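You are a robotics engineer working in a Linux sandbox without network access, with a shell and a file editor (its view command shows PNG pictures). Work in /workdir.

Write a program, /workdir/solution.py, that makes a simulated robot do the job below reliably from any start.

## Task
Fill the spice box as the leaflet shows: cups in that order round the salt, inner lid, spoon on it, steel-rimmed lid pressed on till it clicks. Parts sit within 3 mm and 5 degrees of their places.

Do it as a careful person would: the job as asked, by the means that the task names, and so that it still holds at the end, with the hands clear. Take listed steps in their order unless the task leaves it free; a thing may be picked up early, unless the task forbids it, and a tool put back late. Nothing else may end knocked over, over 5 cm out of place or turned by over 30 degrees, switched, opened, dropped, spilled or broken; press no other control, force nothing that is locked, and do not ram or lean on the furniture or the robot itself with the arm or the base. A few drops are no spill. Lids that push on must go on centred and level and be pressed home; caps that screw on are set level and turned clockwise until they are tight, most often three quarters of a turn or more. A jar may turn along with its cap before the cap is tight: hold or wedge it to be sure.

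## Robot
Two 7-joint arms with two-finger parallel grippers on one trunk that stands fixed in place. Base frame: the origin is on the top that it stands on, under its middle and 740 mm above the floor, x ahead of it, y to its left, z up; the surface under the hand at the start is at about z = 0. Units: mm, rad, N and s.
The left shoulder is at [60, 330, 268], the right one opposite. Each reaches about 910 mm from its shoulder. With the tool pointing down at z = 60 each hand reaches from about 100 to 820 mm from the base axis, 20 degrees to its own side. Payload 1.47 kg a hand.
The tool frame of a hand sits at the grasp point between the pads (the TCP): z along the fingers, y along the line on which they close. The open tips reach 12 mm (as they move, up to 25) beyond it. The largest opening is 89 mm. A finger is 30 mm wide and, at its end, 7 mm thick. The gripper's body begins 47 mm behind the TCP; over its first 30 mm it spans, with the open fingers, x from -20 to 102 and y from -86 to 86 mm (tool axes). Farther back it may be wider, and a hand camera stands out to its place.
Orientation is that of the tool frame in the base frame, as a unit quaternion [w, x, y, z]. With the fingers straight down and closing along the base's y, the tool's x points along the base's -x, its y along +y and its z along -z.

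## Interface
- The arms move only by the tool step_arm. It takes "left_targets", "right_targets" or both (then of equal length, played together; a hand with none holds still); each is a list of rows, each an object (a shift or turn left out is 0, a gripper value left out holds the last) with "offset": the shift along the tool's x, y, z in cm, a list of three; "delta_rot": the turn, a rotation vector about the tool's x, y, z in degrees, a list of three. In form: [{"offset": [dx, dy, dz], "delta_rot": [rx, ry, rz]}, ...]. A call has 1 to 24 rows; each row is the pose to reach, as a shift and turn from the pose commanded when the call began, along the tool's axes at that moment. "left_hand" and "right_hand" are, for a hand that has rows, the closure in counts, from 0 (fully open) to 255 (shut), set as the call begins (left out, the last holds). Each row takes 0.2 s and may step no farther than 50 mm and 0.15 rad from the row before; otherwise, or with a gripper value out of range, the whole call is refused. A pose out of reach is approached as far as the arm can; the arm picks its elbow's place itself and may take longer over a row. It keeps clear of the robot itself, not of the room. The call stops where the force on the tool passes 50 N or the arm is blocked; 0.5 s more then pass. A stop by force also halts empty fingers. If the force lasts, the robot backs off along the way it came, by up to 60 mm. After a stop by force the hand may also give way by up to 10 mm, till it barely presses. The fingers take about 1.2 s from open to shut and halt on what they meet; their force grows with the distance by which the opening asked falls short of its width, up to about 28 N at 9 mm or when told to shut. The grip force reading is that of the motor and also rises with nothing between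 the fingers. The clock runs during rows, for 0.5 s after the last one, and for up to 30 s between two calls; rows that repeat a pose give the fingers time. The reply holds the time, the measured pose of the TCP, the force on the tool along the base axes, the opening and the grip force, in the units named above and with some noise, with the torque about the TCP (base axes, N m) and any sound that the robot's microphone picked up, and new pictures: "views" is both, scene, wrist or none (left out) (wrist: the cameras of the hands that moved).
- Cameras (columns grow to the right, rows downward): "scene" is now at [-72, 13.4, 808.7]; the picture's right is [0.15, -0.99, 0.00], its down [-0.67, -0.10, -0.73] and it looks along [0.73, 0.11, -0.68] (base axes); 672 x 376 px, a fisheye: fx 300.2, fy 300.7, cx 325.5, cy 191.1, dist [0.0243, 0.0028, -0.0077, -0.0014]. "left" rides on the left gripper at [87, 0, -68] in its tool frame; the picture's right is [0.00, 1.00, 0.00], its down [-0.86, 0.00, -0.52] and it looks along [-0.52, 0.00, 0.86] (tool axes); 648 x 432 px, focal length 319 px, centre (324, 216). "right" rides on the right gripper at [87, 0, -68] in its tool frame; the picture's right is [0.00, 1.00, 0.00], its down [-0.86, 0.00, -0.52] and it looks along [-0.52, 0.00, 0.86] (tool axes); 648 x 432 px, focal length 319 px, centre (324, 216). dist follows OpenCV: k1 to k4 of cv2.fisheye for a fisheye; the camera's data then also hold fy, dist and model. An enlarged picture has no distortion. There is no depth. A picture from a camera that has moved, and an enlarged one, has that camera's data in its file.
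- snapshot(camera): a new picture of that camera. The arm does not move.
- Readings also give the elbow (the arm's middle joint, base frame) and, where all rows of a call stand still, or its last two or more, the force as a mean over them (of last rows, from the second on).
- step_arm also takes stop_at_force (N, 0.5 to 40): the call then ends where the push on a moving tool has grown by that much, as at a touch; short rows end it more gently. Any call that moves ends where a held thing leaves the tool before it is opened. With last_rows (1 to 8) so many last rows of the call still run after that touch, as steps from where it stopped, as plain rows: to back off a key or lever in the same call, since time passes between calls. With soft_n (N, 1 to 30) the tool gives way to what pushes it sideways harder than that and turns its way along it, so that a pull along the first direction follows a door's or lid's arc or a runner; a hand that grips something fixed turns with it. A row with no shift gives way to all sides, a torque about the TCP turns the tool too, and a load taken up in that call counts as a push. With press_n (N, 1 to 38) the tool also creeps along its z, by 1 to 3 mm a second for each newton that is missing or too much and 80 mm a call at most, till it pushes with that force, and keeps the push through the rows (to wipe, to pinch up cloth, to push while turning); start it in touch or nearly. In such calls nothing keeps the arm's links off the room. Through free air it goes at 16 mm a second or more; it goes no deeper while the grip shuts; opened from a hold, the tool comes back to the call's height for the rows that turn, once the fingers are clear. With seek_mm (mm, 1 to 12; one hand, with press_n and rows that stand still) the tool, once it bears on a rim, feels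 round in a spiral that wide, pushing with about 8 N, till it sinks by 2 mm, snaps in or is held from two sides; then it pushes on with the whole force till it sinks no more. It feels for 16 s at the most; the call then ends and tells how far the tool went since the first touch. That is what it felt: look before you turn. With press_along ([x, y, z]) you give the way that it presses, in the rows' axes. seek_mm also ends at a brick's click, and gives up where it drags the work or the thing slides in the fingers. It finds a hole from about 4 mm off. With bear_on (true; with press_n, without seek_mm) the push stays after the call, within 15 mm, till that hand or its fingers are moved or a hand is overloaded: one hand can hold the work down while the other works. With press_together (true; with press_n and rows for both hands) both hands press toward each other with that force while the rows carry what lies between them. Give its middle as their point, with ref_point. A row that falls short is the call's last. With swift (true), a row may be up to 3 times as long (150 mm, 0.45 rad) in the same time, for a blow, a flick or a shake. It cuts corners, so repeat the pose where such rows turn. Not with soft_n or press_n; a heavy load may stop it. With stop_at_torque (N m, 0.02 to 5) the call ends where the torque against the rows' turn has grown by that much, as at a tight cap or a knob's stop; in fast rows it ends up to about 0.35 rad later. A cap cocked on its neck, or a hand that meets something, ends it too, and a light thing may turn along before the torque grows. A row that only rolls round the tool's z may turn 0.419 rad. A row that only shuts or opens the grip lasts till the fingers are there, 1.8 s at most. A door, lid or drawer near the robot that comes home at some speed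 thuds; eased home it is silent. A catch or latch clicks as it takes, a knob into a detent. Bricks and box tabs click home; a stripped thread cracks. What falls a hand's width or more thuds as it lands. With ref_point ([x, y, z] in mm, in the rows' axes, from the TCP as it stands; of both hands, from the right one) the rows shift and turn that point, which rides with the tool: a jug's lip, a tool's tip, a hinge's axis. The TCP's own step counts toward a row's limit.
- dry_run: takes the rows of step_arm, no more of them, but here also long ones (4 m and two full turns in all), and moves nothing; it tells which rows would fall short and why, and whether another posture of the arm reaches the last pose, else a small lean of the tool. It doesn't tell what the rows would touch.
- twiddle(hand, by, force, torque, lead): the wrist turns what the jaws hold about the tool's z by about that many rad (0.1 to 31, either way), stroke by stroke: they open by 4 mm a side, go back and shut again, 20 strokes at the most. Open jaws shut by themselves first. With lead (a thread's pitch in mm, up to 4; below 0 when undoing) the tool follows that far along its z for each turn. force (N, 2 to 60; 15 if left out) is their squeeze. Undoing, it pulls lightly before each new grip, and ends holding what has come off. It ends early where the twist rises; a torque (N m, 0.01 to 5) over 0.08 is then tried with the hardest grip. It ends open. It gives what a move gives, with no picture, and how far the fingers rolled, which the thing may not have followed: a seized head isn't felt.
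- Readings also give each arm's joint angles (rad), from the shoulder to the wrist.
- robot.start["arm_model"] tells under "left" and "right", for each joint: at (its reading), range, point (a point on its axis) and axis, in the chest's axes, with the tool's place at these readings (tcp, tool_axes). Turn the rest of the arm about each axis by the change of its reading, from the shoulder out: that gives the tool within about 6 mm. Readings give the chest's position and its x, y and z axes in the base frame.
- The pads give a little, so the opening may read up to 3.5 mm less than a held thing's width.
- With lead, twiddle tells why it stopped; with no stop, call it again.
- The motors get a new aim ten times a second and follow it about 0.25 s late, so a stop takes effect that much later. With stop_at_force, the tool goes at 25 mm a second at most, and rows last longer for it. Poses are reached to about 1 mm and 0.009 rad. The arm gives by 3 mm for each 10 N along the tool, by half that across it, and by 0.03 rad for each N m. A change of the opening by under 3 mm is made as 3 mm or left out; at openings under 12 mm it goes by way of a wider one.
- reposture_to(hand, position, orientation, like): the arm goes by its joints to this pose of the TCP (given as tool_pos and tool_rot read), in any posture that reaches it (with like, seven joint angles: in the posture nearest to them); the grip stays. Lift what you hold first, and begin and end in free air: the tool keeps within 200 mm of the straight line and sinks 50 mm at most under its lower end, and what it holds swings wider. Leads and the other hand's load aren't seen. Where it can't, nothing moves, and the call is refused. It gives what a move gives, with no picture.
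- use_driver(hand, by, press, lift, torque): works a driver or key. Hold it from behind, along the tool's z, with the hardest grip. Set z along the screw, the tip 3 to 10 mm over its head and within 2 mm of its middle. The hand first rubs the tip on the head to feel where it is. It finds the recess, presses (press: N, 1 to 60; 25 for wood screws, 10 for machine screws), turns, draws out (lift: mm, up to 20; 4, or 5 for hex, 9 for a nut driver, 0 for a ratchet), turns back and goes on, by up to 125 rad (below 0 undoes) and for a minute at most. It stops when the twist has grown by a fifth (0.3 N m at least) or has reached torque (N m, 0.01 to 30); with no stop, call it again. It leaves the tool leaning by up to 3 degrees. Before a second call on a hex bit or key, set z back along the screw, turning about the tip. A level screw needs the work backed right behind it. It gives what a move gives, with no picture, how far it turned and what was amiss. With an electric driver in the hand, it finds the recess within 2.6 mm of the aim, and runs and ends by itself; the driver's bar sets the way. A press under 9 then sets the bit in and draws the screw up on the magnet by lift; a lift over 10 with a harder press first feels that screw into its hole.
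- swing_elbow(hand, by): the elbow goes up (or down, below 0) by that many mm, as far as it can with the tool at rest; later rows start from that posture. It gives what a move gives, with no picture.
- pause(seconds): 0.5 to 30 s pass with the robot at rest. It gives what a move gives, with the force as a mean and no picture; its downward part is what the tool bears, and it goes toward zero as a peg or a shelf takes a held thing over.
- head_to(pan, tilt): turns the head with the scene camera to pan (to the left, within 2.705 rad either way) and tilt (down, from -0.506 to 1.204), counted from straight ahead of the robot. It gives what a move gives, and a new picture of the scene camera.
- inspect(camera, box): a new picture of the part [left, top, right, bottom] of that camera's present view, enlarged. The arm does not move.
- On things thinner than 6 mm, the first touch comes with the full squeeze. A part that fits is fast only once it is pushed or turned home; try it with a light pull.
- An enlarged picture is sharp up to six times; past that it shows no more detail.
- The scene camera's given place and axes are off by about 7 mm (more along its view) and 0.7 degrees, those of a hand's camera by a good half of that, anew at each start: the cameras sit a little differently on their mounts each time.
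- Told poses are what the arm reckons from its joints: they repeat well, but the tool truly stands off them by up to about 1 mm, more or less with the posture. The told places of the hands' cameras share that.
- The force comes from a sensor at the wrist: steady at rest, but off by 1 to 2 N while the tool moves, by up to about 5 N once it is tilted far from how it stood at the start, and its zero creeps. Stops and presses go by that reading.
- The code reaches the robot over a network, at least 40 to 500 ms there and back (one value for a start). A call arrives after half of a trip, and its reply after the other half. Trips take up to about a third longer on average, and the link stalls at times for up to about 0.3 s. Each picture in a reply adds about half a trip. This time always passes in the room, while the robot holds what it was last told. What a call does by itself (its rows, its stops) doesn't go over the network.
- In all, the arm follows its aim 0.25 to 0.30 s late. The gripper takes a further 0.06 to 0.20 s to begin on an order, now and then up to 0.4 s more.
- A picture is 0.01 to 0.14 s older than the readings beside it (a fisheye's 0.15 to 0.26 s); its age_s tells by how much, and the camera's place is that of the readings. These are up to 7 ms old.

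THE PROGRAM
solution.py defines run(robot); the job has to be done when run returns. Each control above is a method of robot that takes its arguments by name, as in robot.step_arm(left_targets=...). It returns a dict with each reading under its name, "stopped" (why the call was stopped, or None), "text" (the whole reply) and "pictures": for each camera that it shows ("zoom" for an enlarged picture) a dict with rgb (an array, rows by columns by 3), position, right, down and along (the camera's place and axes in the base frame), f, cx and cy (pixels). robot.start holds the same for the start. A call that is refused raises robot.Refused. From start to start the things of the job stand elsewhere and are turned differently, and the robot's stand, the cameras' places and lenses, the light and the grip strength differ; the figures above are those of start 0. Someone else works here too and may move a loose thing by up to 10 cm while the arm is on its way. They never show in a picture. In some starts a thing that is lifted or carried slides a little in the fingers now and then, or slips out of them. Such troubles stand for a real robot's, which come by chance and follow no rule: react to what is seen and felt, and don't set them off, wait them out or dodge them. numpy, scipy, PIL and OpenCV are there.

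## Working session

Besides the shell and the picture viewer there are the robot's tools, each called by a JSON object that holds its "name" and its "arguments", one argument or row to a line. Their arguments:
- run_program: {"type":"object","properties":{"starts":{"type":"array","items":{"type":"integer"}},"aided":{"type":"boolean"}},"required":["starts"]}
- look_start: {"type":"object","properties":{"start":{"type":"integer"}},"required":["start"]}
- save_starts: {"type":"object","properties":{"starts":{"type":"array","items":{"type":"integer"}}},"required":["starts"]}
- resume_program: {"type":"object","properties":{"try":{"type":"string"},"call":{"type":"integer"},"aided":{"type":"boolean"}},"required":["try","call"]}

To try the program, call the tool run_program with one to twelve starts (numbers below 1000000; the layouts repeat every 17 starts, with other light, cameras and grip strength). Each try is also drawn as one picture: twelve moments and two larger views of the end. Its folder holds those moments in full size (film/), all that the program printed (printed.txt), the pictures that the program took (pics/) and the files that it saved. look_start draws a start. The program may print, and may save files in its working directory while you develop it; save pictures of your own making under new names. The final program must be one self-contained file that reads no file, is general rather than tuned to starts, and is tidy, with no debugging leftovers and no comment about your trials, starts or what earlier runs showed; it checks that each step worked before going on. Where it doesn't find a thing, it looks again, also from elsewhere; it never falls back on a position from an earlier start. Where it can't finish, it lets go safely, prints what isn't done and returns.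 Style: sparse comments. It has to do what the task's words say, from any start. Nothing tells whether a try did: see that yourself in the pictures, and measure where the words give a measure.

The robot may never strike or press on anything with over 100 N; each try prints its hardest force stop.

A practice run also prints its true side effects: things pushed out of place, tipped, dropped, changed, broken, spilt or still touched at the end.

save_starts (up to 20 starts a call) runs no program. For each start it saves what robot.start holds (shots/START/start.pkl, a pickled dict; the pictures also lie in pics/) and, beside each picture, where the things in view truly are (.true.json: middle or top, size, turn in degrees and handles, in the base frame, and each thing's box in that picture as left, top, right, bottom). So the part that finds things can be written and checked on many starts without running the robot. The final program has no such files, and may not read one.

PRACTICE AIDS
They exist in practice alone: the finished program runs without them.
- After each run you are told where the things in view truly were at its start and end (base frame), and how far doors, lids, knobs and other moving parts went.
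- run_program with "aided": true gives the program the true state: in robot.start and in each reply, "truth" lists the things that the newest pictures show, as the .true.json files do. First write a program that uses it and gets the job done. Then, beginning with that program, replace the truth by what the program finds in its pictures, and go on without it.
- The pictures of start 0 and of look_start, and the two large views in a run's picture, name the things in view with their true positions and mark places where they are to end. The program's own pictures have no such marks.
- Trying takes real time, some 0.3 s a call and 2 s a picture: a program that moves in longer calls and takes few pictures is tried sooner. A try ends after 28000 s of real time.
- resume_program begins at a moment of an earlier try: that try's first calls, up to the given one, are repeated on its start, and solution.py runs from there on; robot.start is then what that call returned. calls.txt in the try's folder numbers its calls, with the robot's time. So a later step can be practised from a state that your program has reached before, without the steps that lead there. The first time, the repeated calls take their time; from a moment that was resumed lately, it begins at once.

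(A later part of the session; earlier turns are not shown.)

{"name": "run_program", "arguments": {
  "starts": [156,158,159,161,162,164,165,166,167,168,169,170],
  "aided": true
}}

```text
start 156: the program ran to its end; ended at 473 s after 322 calls; force stops 0; side effects: none; picture: runs/022_start156/film.png
truly, at the start (base frame, mm): round spice box middle [340.0, -100.0, 37.0], turned -90.0 degrees; turmeric cup middle [207.0, -265.0, 29.0], turned 122.0 degrees; mustard seed cup middle [254.0, 164.0, 29.0], turned 150.0 degrees; chilli powder cup middle [181.0, 49.0, 22.0], turned -77.0 degrees; urad dal cup middle [209.0, -494.0, 29.0], turned -113.0 degrees; cumin seed cup middle [500.0, -50.0, 29.0], turned -90.0 degrees; red lentil cup middle [256.0, 294.0, 29.0], turned 72.0 degrees; cardamom cup middle [500.0, -150.0, 29.0], turned -90.0 degrees; coriander seed cup middle [159.0, -99.0, 17.0], turned -79.0 degrees; salt cup middle [167.0, 148.0, 17.0], turned 5.0 degrees; flat inner lid middle [432.0, 202.0, 22.0], turned 93.0 degrees; brass spice spoon middle [308.0, -478.0, 26.0], turned -90.0 degrees; deep window lid middle [505.0, -379.0, 36.0], turned -47.0 degrees; blue work board middle [370.0, -100.0, 10.0], turned -90.0 degrees; spice box leaflet middle [645.0, 100.0, 133.0], turned -90.0 degrees
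truly, at the end (base frame, mm): round spice box middle [340.0, -100.0, 37.0], turned -90.0 degrees; turmeric cup middle [407.0, -100.0, 33.0], turned -135.0 degrees; mustard seed cup middle [387.0, -52.0, 33.0], turned 118.0 degrees; chilli powder cup middle [341.0, -33.0, 33.0], turned -7.0 degrees; urad dal cup middle [292.0, -52.0, 33.0], turned 6.0 degrees; cumin seed cup middle [273.0, -99.0, 33.0], turned -71.0 degrees; red lentil cup middle [293.0, -146.0, 33.0], turned -49.0 degrees; cardamom cup middle [340.0, -168.0, 33.0], turned -126.0 degrees; coriander seed cup middle [388.0, -147.0, 33.0], turned -65.0 degrees; salt cup middle [340.0, -100.0, 33.0], turned 5.0 degrees; flat inner lid middle [342.0, -100.0, 60.0], turned 52.0 degrees; brass spice spoon middle [288.0, -100.0, 59.0], turned -90.0 degrees; deep window lid middle [340.0, -100.0, 76.0], turned -7.0 degrees

start 158: the program ran to its end; ended at 597 s after 414 calls; force stops 0; side effects: none; picture: runs/022_start158/film.png
truly, at the start (base frame, mm): round spice box middle [340.0, -150.0, 37.0], turned -90.0 degrees; mustard seed cup middle [234.0, 64.0, 29.0], turned 79.0 degrees; chilli powder cup middle [172.0, 228.0, 17.0], turned 131.0 degrees; urad dal cup middle [181.0, -549.0, 17.0], turned -73.0 degrees; cumin seed cup middle [498.0, -85.0, 29.0], turned 84.0 degrees; red lentil cup middle [160.0, 6.0, 17.0], turned 73.0 degrees; cardamom cup middle [500.0, -200.0, 29.0], turned -90.0 degrees; coriander seed cup middle [207.0, -337.0, 29.0], turned -170.0 degrees; salt cup middle [154.0, 115.0, 17.0], turned -14.0 degrees; flat inner lid middle [420.0, 95.0, 22.0], turned -90.0 degrees; brass spice spoon middle [308.0, -528.0, 26.0], turned -90.0 degrees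; deep window lid middle [495.0, -399.0, 36.0], turned -15.0 degrees; blue work board middle [370.0, -150.0, 10.0], turned -90.0 degrees; spice box leaflet middle [645.0, 50.0, 133.0], turned -90.0 degrees
truly, at the end (base frame, mm): round spice box middle [340.0, -150.0, 37.0], turned -90.0 degrees; turmeric cup middle [407.0, -150.0, 33.0], turned 113.0 degrees; mustard seed cup middle [388.0, -102.0, 33.0], turned 52.0 degrees; chilli powder cup middle [340.0, -83.0, 33.0], turned -110.0 degrees; urad dal cup middle [293.0, -102.0, 33.0], turned 61.0 degrees; cumin seed cup middle [273.0, -150.0, 33.0], turned 32.0 degrees; red lentil cup middle [292.0, -197.0, 33.0], turned 78.0 degrees; cardamom cup middle [340.0, -217.0, 33.0], turned -127.0 degrees; coriander seed cup middle [387.0, -197.0, 33.0], turned -77.0 degrees; salt cup middle [340.0, -151.0, 33.0], turned 1.0 degrees; flat inner lid middle [340.0, -151.0, 60.0], turned -120.0 degrees; brass spice spoon middle [290.0, -150.0, 59.0], turned -91.0 degrees; deep window lid middle [340.0, -150.0, 76.0], turned 25.0 degrees

start 159: the program ran to its end; ended at 539 s after 348 calls; force stops 0; side effects: none; picture: runs/022_start159/film.png
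truly, at the start (base frame, mm): round spice box middle [352.0, -67.0, 37.0], turned 178.0 degrees; turmeric cup middle [170.0, -33.0, 17.0], turned -96.0 degrees; mustard seed cup middle [176.0, 137.0, 17.0], turned 31.0 degrees; chilli powder cup middle [147.0, 260.0, 17.0], turned -15.0 degrees; urad dal cup middle [153.0, -204.0, 17.0], turned -93.0 degrees; cumin seed cup middle [500.0, 0.0, 29.0], turned -90.0 degrees; red lentil cup middle [242.0, 78.0, 29.0], turned -3.0 degrees; cardamom cup middle [503.0, -175.0, 29.0], turned -174.0 degrees; coriander seed cup middle [212.0, -304.0, 29.0], turned -173.0 degrees; salt cup middle [318.0, 368.0, 29.0], turned 34.0 degrees; flat inner lid middle [420.0, 195.0, 22.0], turned -90.0 degrees; brass spice spoon middle [308.0, -428.0, 26.0], turned -90.0 degrees; deep window lid middle [486.0, -364.0, 36.0], turned 28.0 degrees; spice box leaflet middle [645.0, 150.0, 133.0], turned -90.0 degrees; blue work board middle [370.0, -50.0, 10.0], turned -90.0 degrees
truly, at the end (base frame, mm): round spice box middle [352.0, -67.0, 37.0], turned 178.0 degrees; turmeric cup middle [419.0, -70.0, 33.0], turned -128.0 degrees; mustard seed cup middle [401.0, -20.0, 33.0], turned 116.0 degrees; chilli powder cup middle [354.0, 0.0, 33.0], turned -23.0 degrees; urad dal cup middle [306.0, -18.0, 33.0], turned -20.0 degrees; cumin seed cup middle [285.0, -64.0, 33.0], turned -121.0 degrees; red lentil cup middle [303.0, -112.0, 33.0], turned 0.0 degrees; cardamom cup middle [350.0, -134.0, 33.0], turned -164.0 degrees; coriander seed cup middle [398.0, -116.0, 33.0], turned -99.0 degrees; salt cup middle [353.0, -66.0, 33.0], turned -41.0 degrees; flat inner lid middle [352.0, -67.0, 60.0], turned -130.0 degrees; brass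 spice spoon middle [304.0, -65.0, 59.0], turned -92.0 degrees; deep window lid middle [352.0, -67.0, 76.0], turned 64.0 degrees

start 161: the program ran to its end; ended at 676 s after 445 calls; force stops 0; side effects: none; picture: runs/022_start161/film.png
truly, at the start (base frame, mm): round spice box middle [340.0, -50.0, 37.0], turned -90.0 degrees; turmeric cup middle [152.0, -248.0, 17.0], turned -143.0 degrees; mustard seed cup middle [235.0, 114.0, 29.0], turned -135.0 degrees; chilli powder cup middle [175.0, 288.0, 17.0], turned 102.0 degrees; urad dal cup middle [222.0, -402.0, 29.0], turned 87.0 degrees; cumin seed cup middle [510.0, 29.0, 29.0], turned -91.0 degrees; red lentil cup middle [179.0, 24.0, 17.0], turned 46.0 degrees; cardamom cup middle [488.0, -67.0, 29.0], turned -9.0 degrees; coriander seed cup middle [235.0, -469.0, 29.0], turned -153.0 degrees; salt cup middle [205.0, 207.0, 29.0], turned -2.0 degrees; flat inner lid middle [420.0, 195.0, 22.0], turned -90.0 degrees; brass spice spoon middle [308.0, -428.0, 26.0], turned -90.0 degrees; deep window lid middle [458.0, -345.0, 36.0], turned -93.0 degrees; blue work board middle [370.0, -50.0, 10.0], turned -90.0 degrees; spice box leaflet middle [645.0, 150.0, 133.0], turned -90.0 degrees
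truly, at the end (base frame, mm): round spice box middle [340.0, -50.0, 37.0], turned -90.0 degrees; turmeric cup middle [407.0, -50.0, 33.0], turned -177.0 degrees; mustard seed cup middle [387.0, -2.0, 33.0], turned -103.0 degrees; chilli powder cup middle [339.0, 17.0, 33.0], turned 71.0 degrees; urad dal cup middle [293.0, -1.0, 33.0], turned -92.0 degrees; cumin seed cup middle [274.0, -50.0, 33.0], turned -120.0 degrees; red lentil cup middle [292.0, -96.0, 33.0], turned 81.0 degrees; cardamom cup middle [340.0, -117.0, 33.0], turned -42.0 degrees; coriander seed cup middle [387.0, -97.0, 33.0], turned -82.0 degrees; salt cup middle [341.0, -50.0, 33.0], turned -29.0 degrees; flat inner lid middle [341.0, -50.0, 60.0], turned -130.0 degrees; brass spice spoon middle [290.0, -49.0, 59.0], turned -90.0 degrees; deep window lid middle [340.0, -50.0, 76.0], turned -42.0 degrees

start 162: the program ran to its end; ended at 1144 s after 669 calls; force stops 0; side effects: none; picture: runs/022_start162/film.png
truly, at the start (base frame, mm): round spice box middle [340.0, 150.0, 37.0], turned -90.0 degrees; turmeric cup middle [176.0, 195.0, 17.0], turned 102.0 degrees; chilli powder cup middle [258.0, 318.0, 29.0], turned 115.0 degrees; urad dal cup middle [210.0, -206.0, 29.0], turned -68.0 degrees; cumin seed cup middle [494.0, 218.0, 29.0], turned -54.0 degrees; red lentil cup middle [169.0, 67.0, 17.0], turned 21.0 degrees; cardamom cup middle [505.0, 47.0, 29.0], turned -106.0 degrees; coriander seed cup middle [148.0, -86.0, 17.0], turned -131.0 degrees; salt cup middle [242.0, 546.0, 29.0], turned 139.0 degrees; flat inner lid middle [417.0, 426.0, 22.0], turned -2.0 degrees; brass spice spoon middle [308.0, -228.0, 26.0], turned -90.0 degrees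; deep window lid middle [500.0, -152.0, 36.0], turned 86.0 degrees; blue work board middle [370.0, 150.0, 10.0], turned -90.0 degrees; spice box leaflet middle [648.0, 354.0, 133.0], turned -90.0 degrees
truly, at the end (base frame, mm): round spice box middle [340.0, 150.0, 37.0], turned -90.0 degrees; turmeric cup middle [408.0, 149.0, 33.0], turned 116.0 degrees; mustard seed cup middle [387.0, 198.0, 33.0], turned 7.0 degrees; chilli powder cup middle [341.0, 217.0, 33.0], turned 66.0 degrees; urad dal cup middle [293.0, 198.0, 33.0], turned 22.0 degrees; cumin seed cup middle [273.0, 150.0, 33.0], turned -142.0 degrees; red lentil cup middle [292.0, 102.0, 33.0], turned 14.0 degrees; cardamom cup middle [340.0, 83.0, 33.0], turned -126.0 degrees; coriander seed cup middle [388.0, 103.0, 33.0], turned -37.0 degrees; salt cup middle [340.0, 149.0, 33.0], turned 50.0 degrees; flat inner lid middle [340.0, 150.0, 60.0], turned -42.0 degrees; brass spice spoon middle [289.0, 149.0, 59.0], turned -90.0 degrees; deep window lid middle [340.0, 150.0, 76.0], turned 127.0 degrees

start 164: the program ran to its end; ended at 467 s after 331 calls; force stops 0; side effects: none; picture: runs/022_start164/film.png
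truly, at the start (base frame, mm): round spice box middle [340.0, -150.0, 37.0], turned -90.0 degrees; turmeric cup middle [180.0, -154.0, 22.0], turned -58.0 degrees; mustard seed cup middle [149.0, 122.0, 17.0], turned -26.0 degrees; chilli powder cup middle [164.0, 213.0, 17.0], turned -29.0 degrees; urad dal cup middle [213.0, -565.0, 29.0], turned 141.0 degrees; cumin seed cup middle [506.0, -60.0, 29.0], turned -95.0 degrees; red lentil cup middle [170.0, -32.0, 17.0], turned 57.0 degrees; cardamom cup middle [490.0, -168.0, 29.0], turned 85.0 degrees; coriander seed cup middle [218.0, -455.0, 29.0], turned -180.0 degrees; salt cup middle [246.0, 254.0, 29.0], turned 12.0 degrees; flat inner lid middle [420.0, 95.0, 22.0], turned -90.0 degrees; brass spice spoon middle [308.0, -528.0, 26.0], turned -90.0 degrees; deep window lid middle [489.0, -469.0, 36.0], turned -63.0 degrees; blue work board middle [370.0, -150.0, 10.0], turned -90.0 degrees; spice box leaflet middle [645.0, 50.0, 133.0], turned -90.0 degrees
truly, at the end (base frame, mm): round spice box middle [340.0, -150.0, 37.0], turned -90.0 degrees; turmeric cup middle [407.0, -151.0, 33.0], turned -114.0 degrees; mustard seed cup middle [386.0, -102.0, 33.0], turned 82.0 degrees; chilli powder cup middle [340.0, -83.0, 33.0], turned -19.0 degrees; urad dal cup middle [292.0, -102.0, 33.0], turned -84.0 degrees; cumin seed cup middle [273.0, -149.0, 33.0], turned -126.0 degrees; red lentil cup middle [293.0, -197.0, 33.0], turned 56.0 degrees; cardamom cup middle [341.0, -217.0, 33.0], turned 21.0 degrees; coriander seed cup middle [388.0, -197.0, 33.0], turned 180.0 degrees; salt cup middle [340.0, -151.0, 33.0], turned -32.0 degrees; flat inner lid middle [341.0, -149.0, 60.0], turned -120.0 degrees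; brass spice spoon middle [291.0, -150.0, 59.0], turned -89.0 degrees; deep window lid middle [340.0, -150.0, 76.0], turned -23.0 degrees

start 165: the program ran to its end; ended at 653 s after 379 calls; force stops 0; side effects: none; picture: runs/022_start165/film.png
truly, at the start (base frame, mm): round spice box middle [340.0, -50.0, 37.0], turned -90.0 degrees; turmeric cup middle [246.0, -307.0, 29.0], turned 113.0 degrees; mustard seed cup middle [246.0, 325.0, 29.0], turned 68.0 degrees; chilli powder cup middle [179.0, 15.0, 22.0], turned 180.0 degrees; urad dal cup middle [173.0, -278.0, 17.0], turned 63.0 degrees; cumin seed cup middle [487.0, 42.0, 29.0], turned 6.0 degrees; red lentil cup middle [160.0, 74.0, 17.0], turned -81.0 degrees; cardamom cup middle [492.0, -59.0, 29.0], turned 84.0 degrees; salt cup middle [153.0, 193.0, 17.0], turned 88.0 degrees; flat inner lid middle [420.0, 195.0, 22.0], turned -90.0 degrees; brass spice spoon middle [308.0, -428.0, 26.0], turned -90.0 degrees; deep window lid middle [462.0, -393.0, 36.0], turned 11.0 degrees; blue work board middle [370.0, -50.0, 10.0], turned -90.0 degrees; spice box leaflet middle [645.0, 150.0, 133.0], turned -90.0 degrees
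truly, at the end (base frame, mm): round spice box middle [340.0, -50.0, 37.0], turned -90.0 degrees; turmeric cup middle [408.0, -50.0, 33.0], turned 109.0 degrees; mustard seed cup middle [387.0, -3.0, 33.0], turned 113.0 degrees; chilli powder cup middle [341.0, 17.0, 33.0], turned -154.0 degrees; urad dal cup middle [293.0, -2.0, 33.0], turned -161.0 degrees; cumin seed cup middle [274.0, -50.0, 33.0], turned -64.0 degrees; red lentil cup middle [293.0, -97.0, 33.0], turned -102.0 degrees; cardamom cup middle [341.0, -118.0, 33.0], turned 162.0 degrees; coriander seed cup middle [388.0, -97.0, 33.0], turned -22.0 degrees; salt cup middle [341.0, -50.0, 33.0], turned 73.0 degrees; flat inner lid middle [341.0, -51.0, 60.0], turned -129.0 degrees; brass spice spoon middle [291.0, -51.0, 59.0], turned -89.0 degrees; deep window lid middle [340.0, -50.0, 76.0], turned 61.0 degrees

start 166: the program ran to its end; ended at 764 s after 412 calls; force stops 0; side effects: none; picture: runs/022_start166/film.png
truly, at the start (base frame, mm): round spice box middle [340.0, -50.0, 37.0], turned -90.0 degrees; turmeric cup middle [207.0, -241.0, 29.0], turned -62.0 degrees; mustard seed cup middle [180.0, 20.0, 22.0], turned 163.0 degrees; chilli powder cup middle [171.0, 179.0, 17.0], turned -46.0 degrees; urad dal cup middle [170.0, -329.0, 17.0], turned 114.0 degrees; cumin seed cup middle [500.0, 0.0, 29.0], turned -90.0 degrees; red lentil cup middle [277.0, 181.0, 29.0], turned 145.0 degrees; cardamom cup middle [532.0, -157.0, 29.0], turned 159.0 degrees; coriander seed cup middle [168.0, -118.0, 17.0], turned -171.0 degrees; salt cup middle [221.0, 372.0, 29.0], turned 87.0 degrees; flat inner lid middle [420.0, 195.0, 22.0], turned -90.0 degrees;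 brass spice spoon middle [308.0, -428.0, 26.0], turned -90.0 degrees; deep window lid middle [495.0, -348.0, 36.0], turned 174.0 degrees; spice box leaflet middle [645.0, 150.0, 133.0], turned -90.0 degrees; blue work board middle [370.0, -50.0, 10.0], turned -90.0 degrees
truly, at the end (base frame, mm): round spice box middle [340.0, -50.0, 37.0], turned -90.0 degrees; turmeric cup middle [407.0, -51.0, 33.0], turned -72.0 degrees; mustard seed cup middle [388.0, -3.0, 33.0], turned 154.0 degrees; chilli powder cup middle [339.0, 18.0, 33.0], turned 89.0 degrees; urad dal cup middle [293.0, -3.0, 33.0], turned 67.0 degrees; cumin seed cup middle [273.0, -50.0, 33.0], turned -71.0 degrees; red lentil cup middle [292.0, -97.0, 33.0], turned 175.0 degrees; cardamom cup middle [339.0, -117.0, 33.0], turned 174.0 degrees; coriander seed cup middle [387.0, -97.0, 33.0], turned 161.0 degrees; salt cup middle [340.0, -50.0, 33.0], turned 11.0 degrees; flat inner lid middle [339.0, -50.0, 60.0], turned -131.0 degrees; brass spice spoon middle [291.0, -49.0, 59.0], turned -90.0 degrees; deep window lid middle [340.0, -50.0, 76.0], turned -136.0 degrees

start 167: the program ran to its end; ended at 540 s after 386 calls; force stops 0; side effects: none; picture: runs/022_start167/film.png
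truly, at the start (base frame, mm): round spice box middle [340.0, -150.0, 37.0], turned -90.0 degrees; turmeric cup middle [151.0, -144.0, 17.0], turned 98.0 degrees; mustard seed cup middle [176.0, 229.0, 17.0], turned 82.0 degrees; chilli powder cup middle [168.0, 135.0, 17.0], turned 101.0 degrees; cumin seed cup middle [500.0, -100.0, 29.0], turned -90.0 degrees; red lentil cup middle [153.0, 42.0, 17.0], turned 28.0 degrees; cardamom cup middle [523.0, -219.0, 29.0], turned 116.0 degrees; coriander seed cup middle [249.0, -348.0, 29.0], turned 167.0 degrees; salt cup middle [275.0, 82.0, 29.0], turned -73.0 degrees; flat inner lid middle [420.0, 95.0, 22.0], turned -90.0 degrees; brass spice spoon middle [308.0, -528.0, 26.0], turned -90.0 degrees; deep window lid middle [502.0, -440.0, 36.0], turned -166.0 degrees; spice box leaflet middle [650.0, 67.0, 133.0], turned -90.0 degrees; blue work board middle [370.0, -150.0, 10.0], turned -90.0 degrees
truly, at the end (base frame, mm): round spice box middle [340.0, -150.0, 37.0], turned -90.0 degrees; turmeric cup middle [407.0, -150.0, 33.0], turned 34.0 degrees; mustard seed cup middle [387.0, -103.0, 33.0], turned 43.0 degrees; chilli powder cup middle [340.0, -82.0, 33.0], turned -18.0 degrees; urad dal cup middle [293.0, -102.0, 33.0], turned 176.0 degrees; cumin seed cup middle [274.0, -150.0, 33.0], turned -119.0 degrees; red lentil cup middle [294.0, -197.0, 33.0], turned 21.0 degrees; cardamom cup middle [340.0, -217.0, 33.0], turned 127.0 degrees; coriander seed cup middle [388.0, -197.0, 33.0], turned 137.0 degrees; salt cup middle [340.0, -150.0, 33.0], turned -88.0 degrees; flat inner lid middle [340.0, -149.0, 60.0], turned -120.0 degrees; brass spice spoon middle [289.0, -150.0, 59.0], turned -90.0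 degrees; deep window lid middle [340.0, -150.0, 76.0], turned -126.0 degrees

start 168: the program ran to its end; ended at 629 s after 417 calls; force stops 0; side effects: none; picture: runs/022_start168/film.png
truly, at the start (base frame, mm): round spice box middle [340.0, 50.0, 37.0], turned -90.0 degrees; turmeric cup middle [173.0, -248.0, 17.0], turned 176.0 degrees; mustard seed cup middle [156.0, 248.0, 17.0], turned -20.0 degrees; chilli powder cup middle [181.0, 3.0, 17.0], turned 169.0 degrees; urad dal cup middle [147.0, -81.0, 17.0], turned -93.0 degrees; cumin seed cup middle [494.0, 132.0, 29.0], turned 119.0 degrees; red lentil cup middle [147.0, 106.0, 17.0], turned -19.0 degrees; cardamom cup middle [559.0, -38.0, 22.0], turned 94.0 degrees; coriander seed cup middle [186.0, -362.0, 23.0], turned -78.0 degrees; salt cup middle [316.0, 450.0, 29.0], turned -69.0 degrees; flat inner lid middle [420.0, 295.0, 22.0], turned -90.0 degrees; brass spice spoon middle [308.0, -328.0, 26.0], turned -90.0 degrees; deep window lid middle [506.0, -223.0, 36.0], turned 52.0 degrees; blue work board middle [370.0, 50.0, 10.0], turned -90.0 degrees; spice box leaflet middle [647.0, 247.0, 133.0], turned -89.0 degrees
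truly, at the end (base frame, mm): round spice box middle [340.0, 50.0, 37.0], turned -90.0 degrees; turmeric cup middle [408.0, 51.0, 33.0], turned -174.0 degrees; mustard seed cup middle [387.0, 98.0, 33.0], turned 103.0 degrees; chilli powder cup middle [340.0, 118.0, 33.0], turned -146.0 degrees; urad dal cup middle [292.0, 97.0, 33.0], turned -63.0 degrees; cumin seed cup middle [274.0, 49.0, 33.0], turned 88.0 degrees; red lentil cup middle [294.0, 2.0, 33.0], turned 0.0 degrees; cardamom cup middle [341.0, -16.0, 33.0], turned -165.0 degrees; coriander seed cup middle [387.0, 2.0, 33.0], turned -154.0 degrees; salt cup middle [341.0, 50.0, 33.0], turned -144.0 degrees; flat inner lid middle [341.0, 51.0, 60.0], turned -129.0 degrees; brass spice spoon middle [289.0, 49.0, 59.0], turned -89.0 degrees; deep window lid middle [340.0, 50.0, 76.0], turned 92.0 degrees

start 169: the program ran to its end; ended at 624 s after 412 calls; force stops 0; side effects: none; picture: runs/022_start169/film.png
truly, at the start (base frame, mm): round spice box middle [340.0, -50.0, 37.0], turned -90.0 degrees; turmeric cup middle [247.0, -411.0, 29.0], turned -100.0 degrees; mustard seed cup middle [162.0, 376.0, 20.0], turned 80.0 degrees; chilli powder cup middle [166.0, -205.0, 17.0], turned 21.0 degrees; urad dal cup middle [223.0, -518.0, 20.0], turned 174.0 degrees; cumin seed cup middle [500.0, 0.0, 29.0], turned -90.0 degrees; red lentil cup middle [299.0, 398.0, 22.0], turned -15.0 degrees; cardamom cup middle [509.0, -134.0, 29.0], turned 93.0 degrees; coriander seed cup middle [213.0, -301.0, 29.0], turned 64.0 degrees; salt cup middle [165.0, 207.0, 17.0], turned -169.0 degrees; flat inner lid middle [420.0, 195.0, 22.0], turned -90.0 degrees; brass spice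 spoon middle [308.0, -428.0, 26.0], turned -90.0 degrees; deep window lid middle [482.0, -354.0, 36.0], turned 127.0 degrees; blue work board middle [370.0, -50.0, 10.0], turned -90.0 degrees; spice box leaflet middle [645.0, 150.0, 133.0], turned -90.0 degrees
truly, at the end (base frame, mm): round spice box middle [340.0, -50.0, 37.0], turned -90.0 degrees; turmeric cup middle [408.0, -50.0, 33.0], turned -71.0 degrees; mustard seed cup middle [388.0, -2.0, 33.0], turned 143.0 degrees; chilli powder cup middle [340.0, 18.0, 33.0], turned -53.0 degrees; urad dal cup middle [293.0, -1.0, 33.0], turned 81.0 degrees; cumin seed cup middle [273.0, -50.0, 33.0], turned -68.0 degrees; red lentil cup middle [292.0, -96.0, 33.0], turned -131.0 degrees; cardamom cup middle [339.0, -118.0, 33.0], turned 108.0 degrees; coriander seed cup middle [387.0, -97.0, 33.0], turned 133.0 degrees; salt cup middle [340.0, -50.0, 33.0], turned -168.0 degrees; flat inner lid middle [340.0, -50.0, 60.0], turned -130.0 degrees; brass spice spoon middle [291.0, -49.0, 59.0], turned -90.0 degrees; deep window lid middle [340.0, -50.0, 76.0], turned 177.0 degrees

start 170: the program ran to its end; ended at 743 s after 491 calls; force stops 0; side effects: none; picture: runs/022_start170/film.png
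truly, at the start (base frame, mm): round spice box middle [340.0, -50.0, 37.0], turned -90.0 degrees; turmeric cup middle [215.0, -207.0, 29.0], turned 28.0 degrees; mustard seed cup middle [156.0, -17.0, 17.0], turned -114.0 degrees; chilli powder cup middle [184.0, 297.0, 23.0], turned -128.0 degrees; urad dal cup middle [179.0, -331.0, 17.0], turned 117.0 degrees; cumin seed cup middle [500.0, 0.0, 29.0], turned -90.0 degrees; red lentil cup middle [237.0, 146.0, 29.0], turned 2.0 degrees; cardamom cup middle [495.0, -65.0, 29.0], turned -103.0 degrees; coriander seed cup middle [286.0, -295.0, 29.0], turned 171.0 degrees; salt cup middle [301.0, 358.0, 29.0], turned 158.0 degrees; flat inner lid middle [420.0, 195.0, 22.0], turned -90.0 degrees; brass spice spoon middle [308.0, -428.0, 26.0], turned -90.0 degrees; deep window lid middle [485.0, -332.0, 36.0], turned 22.0 degrees; blue work board middle [370.0, -50.0, 10.0], turned -90.0 degrees; spice box leaflet middle [646.0, 161.0, 133.0], turned -90.0 degrees
truly, at the end (base frame, mm): round spice box middle [340.0, -50.0, 37.0], turned -90.0 degrees; turmeric cup middle [408.0, -49.0, 33.0], turned 33.0 degrees; mustard seed cup middle [388.0, -3.0, 33.0], turned -140.0 degrees; chilli powder cup middle [340.0, 18.0, 33.0], turned -70.0 degrees; urad dal cup middle [293.0, -2.0, 33.0], turned -89.0 degrees; cumin seed cup middle [273.0, -49.0, 33.0], turned -70.0 degrees; red lentil cup middle [294.0, -97.0, 33.0], turned -15.0 degrees; cardamom cup middle [340.0, -118.0, 33.0], turned 159.0 degrees; coriander seed cup middle [388.0, -97.0, 33.0], turned -154.0 degrees; salt cup middle [341.0, -50.0, 33.0], turned 82.0 degrees; flat inner lid middle [340.0, -50.0, 60.0], turned -130.0 degrees; brass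 spice spoon middle [289.0, -50.0, 59.0], turned -90.0 degrees; deep window lid middle [340.0, -50.0, 76.0], turned 63.0 degrees
```

```bash
cd /workdir && for s in 156 159 166 168 165 164; do echo == $s; grep -v "^   see\|colour\|spot" runs/022_start$s/printed.txt | awk '/plan inner lid/{f=1} f' | cut -c1-160 | grep -v "^ *$"; done; grep -c INJECT runs/022*/printed.txt; grep -h "Trying again" runs/022*/printed.txt | sort | uniq -c; grep STOP runs/022*/printed.txt | grep -v "held thing"
```

```text
== 156
 plan inner lid True left 0.9 side 220 lean 1 [ 0.3 -0.2  0.   2.4 -0.   0.9 -2.1]
   near [430.9 201.   12.8] 0.2 0.88
   grip 17.6 [-0.4 -0.4  0.4]
   in hand [ 0.2 -0.6  0.3] 0.0 0.94
   box 0.6 [ 339.64 -100.46   12.44   -0.45]
   down 0.5 0.0 True [ 0.1 -0.2] [-0.6, 0.4, 0.0]
   confirm [ 0.8 -0.5  0.3] 0.2 0.93
DONE inner lid 416.7
 plan spoon True right 1.9 side 270 lean 1 [-0.5 -0.6  0.   2.8 -0.   1.   1.1]
   near [ 307.9 -479.3   20.7] 0.5 0.98
   grip 9.4 [ 0.3  0.4 -0.2]
   in hand [0. 0. 0.] 0.0 1.0
   box 0.59 [ 339.44 -100.64   12.22   -0.43]
   down 0.0 3.9 False [ 0.2 -0. ] [0.5, 0.0, 1.3]
   box 0.57 [ 339.23 -100.79   11.98   -0.14]
   confirm [-1.3  0.9 -0.7] 0.1 0.99
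DONE spoon 444.5
 plan steel-rimmed lid True right 0.9 side 20 lean 0 [-0.1  0.  -0.   2.2  0.   0.9 -0.5]
   near [ 505.  -379.9   11. ] 0.3 0.76
   grip 28.1 [-0.  -0.6 -0.3]
   in hand [-0.6 -0.5 -1. ] 0.5 0.9
   box 0.52 [ 339.64 -100.04   11.72    0.23]
   down 2.3 0.0 True [-0.3 -0.2] [0.3, -0.5, -0.4]
    heard: snap
   press 15 [339.5 -99.9 106.6] [-5.4, -6.9, 13.8] True
   confirm [ 0.2 -0.3 -0.4] 0.1 0.81
DONE steel-rimmed lid 471.0
== 159
 plan inner lid True left 0.8 side 100 lean 1 [ 0.4 -0.2  0.   2.5 -0.   0.9  2.1]
   near [420.2 195.1  12.7] 0.4 0.89
   grip 17.6 [ 0.3 -0.5 -0.5]
   in hand [-0.3 -0.  -0.5] 0.3 0.93
   box 0.62 [352.52 -67.62  12.05  -2.25]
   down 1.0 0.0 True [-0.  -0.2] [0.1, 0.1, 0.8]
   confirm [0.6 0.1 0.7] 0.4 0.86
DONE inner lid 471.3
 plan spoon True right 2.0 side -90 lean 2 [-0.4 -0.7  0.   2.8 -0.   1.   1.2]
   near [ 308.8 -430.2   20.4] 0.4 0.97
   grip 8.8 [ 0.3 -1.1  0.3]
   in hand [0. 0. 0.] 0.0 1.0
   box 0.61 [353.05 -68.07  11.99  -2.14]
   down -0.5 4.3 False [ 0.5 -0.4] [-0.2, -0.3, 0.3]
   box 0.57 [353.05 -68.1   11.75  -1.99]
   confirm [ 2.1 -0.  -0.5] 0.4 1.0
 plan spoon True right 4.0 side 267 lean 0 [ 0.8 -0.3 -0.   2.5  0.   0.9  2.4]
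DONE spoon 505.9
 plan steel-rimmed lid True right 0.9 side 260 lean 0 [-0.1 -0.   0.   2.3 -0.   0.9  1.7]
   near [ 487.2 -364.9   11.7] 0.3 0.84
   grip 27.6 [ 0.   0.2 -0.3]
   in hand [-0.1  0.5  6.5] 0.2 0.88
   box 0.46 [353.   -67.64  11.68  -2.17]
   down 1.6 0.0 True [0.3 0.1] [-0.5, -1.2, 0.1]
    heard: snap
   press 15 [353.1 -67.4 113.8] [-5.8, -3.6, 13.8] True
   confirm [-0.3  0.2 -0.1] 0.1 0.8
DONE steel-rimmed lid 535.6
== 166
 plan inner lid True left 0.8 side 100 lean 0 [ 0.4 -0.2 -0.   2.5  0.   0.9  2.1]
   near [419.6 196.4  12.8] 0.3 0.87
   grip 17.7 [-0.2  0.2  0.4]
   in hand [-0.  -0.2  5. ] 0.3 0.89
   box 0.64 [340.28 -48.82  12.09  -0.26]
   down 0.7 0.0 True [-0.4 -0.1] [0.1, 0.0, -0.1]
   confirm [-0.4 -0.   0.5] 0.3 0.89
DONE inner lid 691.7
 plan spoon True right 2.0 side -90 lean 1 [-0.4 -0.7  0.   2.8 -0.   1.   1.2]
   near [ 308.2 -429.    21.5] 0.5 0.94
   grip 8.7 [ 0.7 -0.5  0.2]
   in hand [0. 0. 0.] 0.0 1.0
   box 0.68 [340.46 -50.79  12.59  -0.48]
   down -0.2 4.2 False [-0.1 -0.1] [0.6, -0.2, 0.1]
   box 0.59 [340.41 -50.92  12.18  -0.4 ]
   confirm [ 1.6  0.9 -0.2] 0.3 0.97
DONE spoon 727.7
 plan steel-rimmed lid True right 0.9 side -80 lean 0 [-0.  -0.   0.   2.3 -0.   0.9  1.4]
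   near [ 495.2 -348.1   12.2] 0.1 0.84
   grip 27.6 [-0.4 -0.2 -0.3]
   in hand [ 0.9 -0.3 -1. ] 0.3 0.9
   box 0.56 [340.55 -50.6   12.56  -0.34]
   down 2.1 0.0 True [0.2 0.2] [0.7, -0.3, 0.1]
    heard: snap
   press 15 [339.5 -50.3 107.7] [-5.2, -4.7, 14.8] True
   confirm [-0.1  0.3 -0.2] 0.2 0.85
DONE steel-rimmed lid 760.2
== 168
 plan inner lid True left 0.8 side -80 lean 1 [ 0.1 -0.3  0.   2.5 -0.   0.9 -1.3]
   near [421.2 293.2  12.6] 0.4 0.88
   grip 17.6 [-0.1  0.   0.2]
   in hand [0.3 0.2 0.5] 0.3 0.94
   box 0.6 [340.7   48.5   12.08   0.48]
   down -0.1 0.0 True [-0.1  0.1] [0.5, 0.0, 0.5]
   confirm [0.7 0.2 0.3] 0.1 0.9
DONE inner lid 566.8
 plan spoon True left 1.5 side -90 lean 0 [ 1.2  1.  -0.   0.7 -0.   1.5 -0.4]
   near [ 308.  -330.    20.3] 0.4 0.88
   grip 8.9 [0.2 0.7 0. ]
   in hand [0. 0. 0.] 0.0 1.0
   box 0.47 [340.85  48.25  12.36   0.49]
   down -0.3 4.1 False [-0.5 -0.5] [0.4, 0.1, 0.0]
   box 0.5 [341.24  48.12  12.21   0.59]
   confirm [-0.8 -0.1 -0.3] 0.3 0.99
DONE spoon 594.5
 plan steel-rimmed lid True right 1.0 side 140 lean 1 [ 0.2  0.   0.   2.2 -0.   0.9 -2.2]
   near [ 505.7 -223.9   11.4] 0.1 0.86
   grip 28.1 [0.1 0.2 0.3]
   in hand [ 0.7  0.1 -0.9] 0.1 0.94
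   box 0.47 [339.49  49.41  11.82   0.61]
   down 1.9 0.0 True [0.4 0.3] [0.3, 0.5, -2.5]
    heard: snap
   press 15 [340.3  49.8 105.6] [-4.8, -6.7, 13.9] True
   confirm [ 0.6 -0.1 -0.4] 0.1 0.96
DONE steel-rimmed lid 624.9
== 165
 plan inner lid True left 0.8 side 220 lean 0 [ 0.4 -0.2 -0.   2.5  0.   0.9 -2.1]
   near [420.  194.6  12.8] 0.5 0.84
   grip 17.9 [-0.  -0.   0.4]
   STOP stopped in row 1 (left hand): the held thing left the tool; the commanded pose is now the measured one
Trying again: the inner lid slipped out of the fingers
 plan inner lid True left 0.8 side 220 lean 0 [ 0.4 -0.2 -0.   2.5  0.   0.9 -2.1]
   near [420.9 194.3  12.6] 0.4 0.85
   grip 17.9 [0.5 0.1 0.1]
   in hand [0.1 0.9 0. ] 0.2 0.91
   box 0.59 [340.57 -49.9   12.12   0.47]
   down 0.2 0.0 True [ 0.2 -0.5] [-0.1, 0.3, 0.2]
   confirm [ 0.  -1.2  0.6] 0.3 0.88
DONE inner lid 548.6
 plan spoon True right 2.0 side -90 lean 1 [-0.4 -0.6  0.   2.8 -0.   1.   1.2]
   near [ 308.5 -429.7   21.9] 0.8 0.92
   grip 9.0 [ 0.  -0.9  0.1]
   in hand [0. 0. 0.] 0.0 1.0
   box 0.55 [341.06 -50.23  12.28  -0.13]
   down -0.0 4.3 False [-0.3  0.1] [-0.4, 0.2, 0.3]
   box 0.49 [341.14 -51.21  12.09   0.32]
   confirm [ 1.7  2.5 -0.7] 0.2 0.99
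 plan spoon True right 4.2 side -90 lean 0 [ 0.9 -0.3 -0.   2.5  0.   0.9  2.4]
   near [292.4 -48.1  51.8] 0.4 0.95
   grip 9.0 [ 0.2 -0.5 -3.9]
   in hand [0. 0. 0.] 0.0 0.99
   box 0.54 [341.02 -51.31  12.67   0.41]
   down -0.1 0.1 False [-0.2 -0.1] [-0.2, 0.3, 0.1]
   box 0.52 [340.93 -51.2   12.31   0.28]
   confirm [ 1.2 -0.5 -0.6] 0.2 0.99
DONE spoon 614.7
 plan steel-rimmed lid True right 0.9 side 220 lean 0 [-0.2 -0.1  0.   2.4 -0.   0.9  2.3]
   near [ 462.7 -393.1   11.4] 0.2 0.78
   grip 27.7 [ 0.4 -0.1 -0.1]
   in hand [ 0.6 -0.4 -1. ] 0.2 0.93
   box 0.39 [340.52 -50.89  11.74   0.41]
   down 2.9 0.0 True [-0.3  0.2] [-0.9, 2.3, -0.9]
    heard: snap
   press 15 [339.9 -49.9 106.4] [-8.0, -1.8, 14.9] True
   confirm [-0.2  0.6 -0.6] 0.2 0.83
DONE steel-rimmed lid 648.1
== 164
 plan inner lid True left 0.9 side 240 lean 1 [ 0.6 -0.  -0.   2.3  0.   0.9 -1.5]
   near [420.2  94.8  12.1] 0.3 0.84
   grip 17.7 [-0.1 -0.2 -0.3]
   in hand [ 0.2 -0.1 -0.2] 0.4 0.96
   box 0.74 [ 340.62 -149.47   12.06   -0.12]
   down 0.5 0.0 True [-0.1 -0.4] [-0.1, -0.7, 1.3]
   confirm [-0.1  0.8  0.4] 0.4 0.91
DONE inner lid 409.4
 plan spoon True right 1.8 side -90 lean 1 [-0.7 -0.5  0.   2.7 -0.   0.9  0.9]
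   near [ 308.6 -528.    20.5] 0.2 1.0
   grip 9.2 [ 0.2  0.1 -0.3]
   in hand [0. 0. 0.] 0.0 0.99
   box 0.57 [ 340.69 -150.07   12.6     0.18]
   down 0.2 3.8 False [-0.  -0.1] [0.3, -0.4, -0.3]
   box 0.51 [ 340.7  -149.88   12.28    0.26]
   confirm [ 0.7 -0.1 -0.4] 0.1 1.0
DONE spoon 435.7
 plan steel-rimmed lid True right 1.0 side 200 lean 0 [-0.3  0.  -0.   2.2  0.   0.9  2.5]
   near [ 489.9 -468.1   11.9] 0.0 0.88
   grip 27.5 [-0.1 -0.   0.4]
   in hand [ 0.2 -0.2 -0.6] 0.1 0.97
   box 0.57 [ 340.23 -149.92   12.25    0.1 ]
   down 1.9 0.0 True [ 0.3 -0.1] [0.2, -0.4, -1.5]
    heard: snap
   press 15 [ 340.6 -149.   106.6] [-6.8, -4.4, 15.6] True
   confirm [ 0.4  0.7 -0.2] 0.1 0.89
DONE steel-rimmed lid 463.0
runs/022_start156/printed.txt:0
runs/022_start158/printed.txt:1
runs/022_start159/printed.txt:0
runs/022_start161/printed.txt:1
runs/022_start162/printed.txt:1
runs/022_start164/printed.txt:0
runs/022_start165/printed.txt:0
runs/022_start166/printed.txt:1
runs/022_start167/printed.txt:1
runs/022_start168/printed.txt:0
runs/022_start169/printed.txt:0
runs/022_start170/printed.txt:3
      8 Trying again: injected slip
      1 Trying again: the cardamom is not where it was
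      1 Trying again: the chilli powder is not where it was
      2 Trying again: the coriander seed slipped out of the fingers
      1 Trying again: the cumin seed could not be lined up
      1 Trying again: the cumin seed slipped out of the fingers
      1 Trying again: the inner lid slipped out of the fingers
      1 Trying again: the mustard seed is not where it was
      1 Trying again: the salt is not where it was
      1 Trying again: the turmeric is not where it was
      2 Trying again: the turmeric slipped out of the fingers
      1 Trying again: there was no way to take the cumin seed
```

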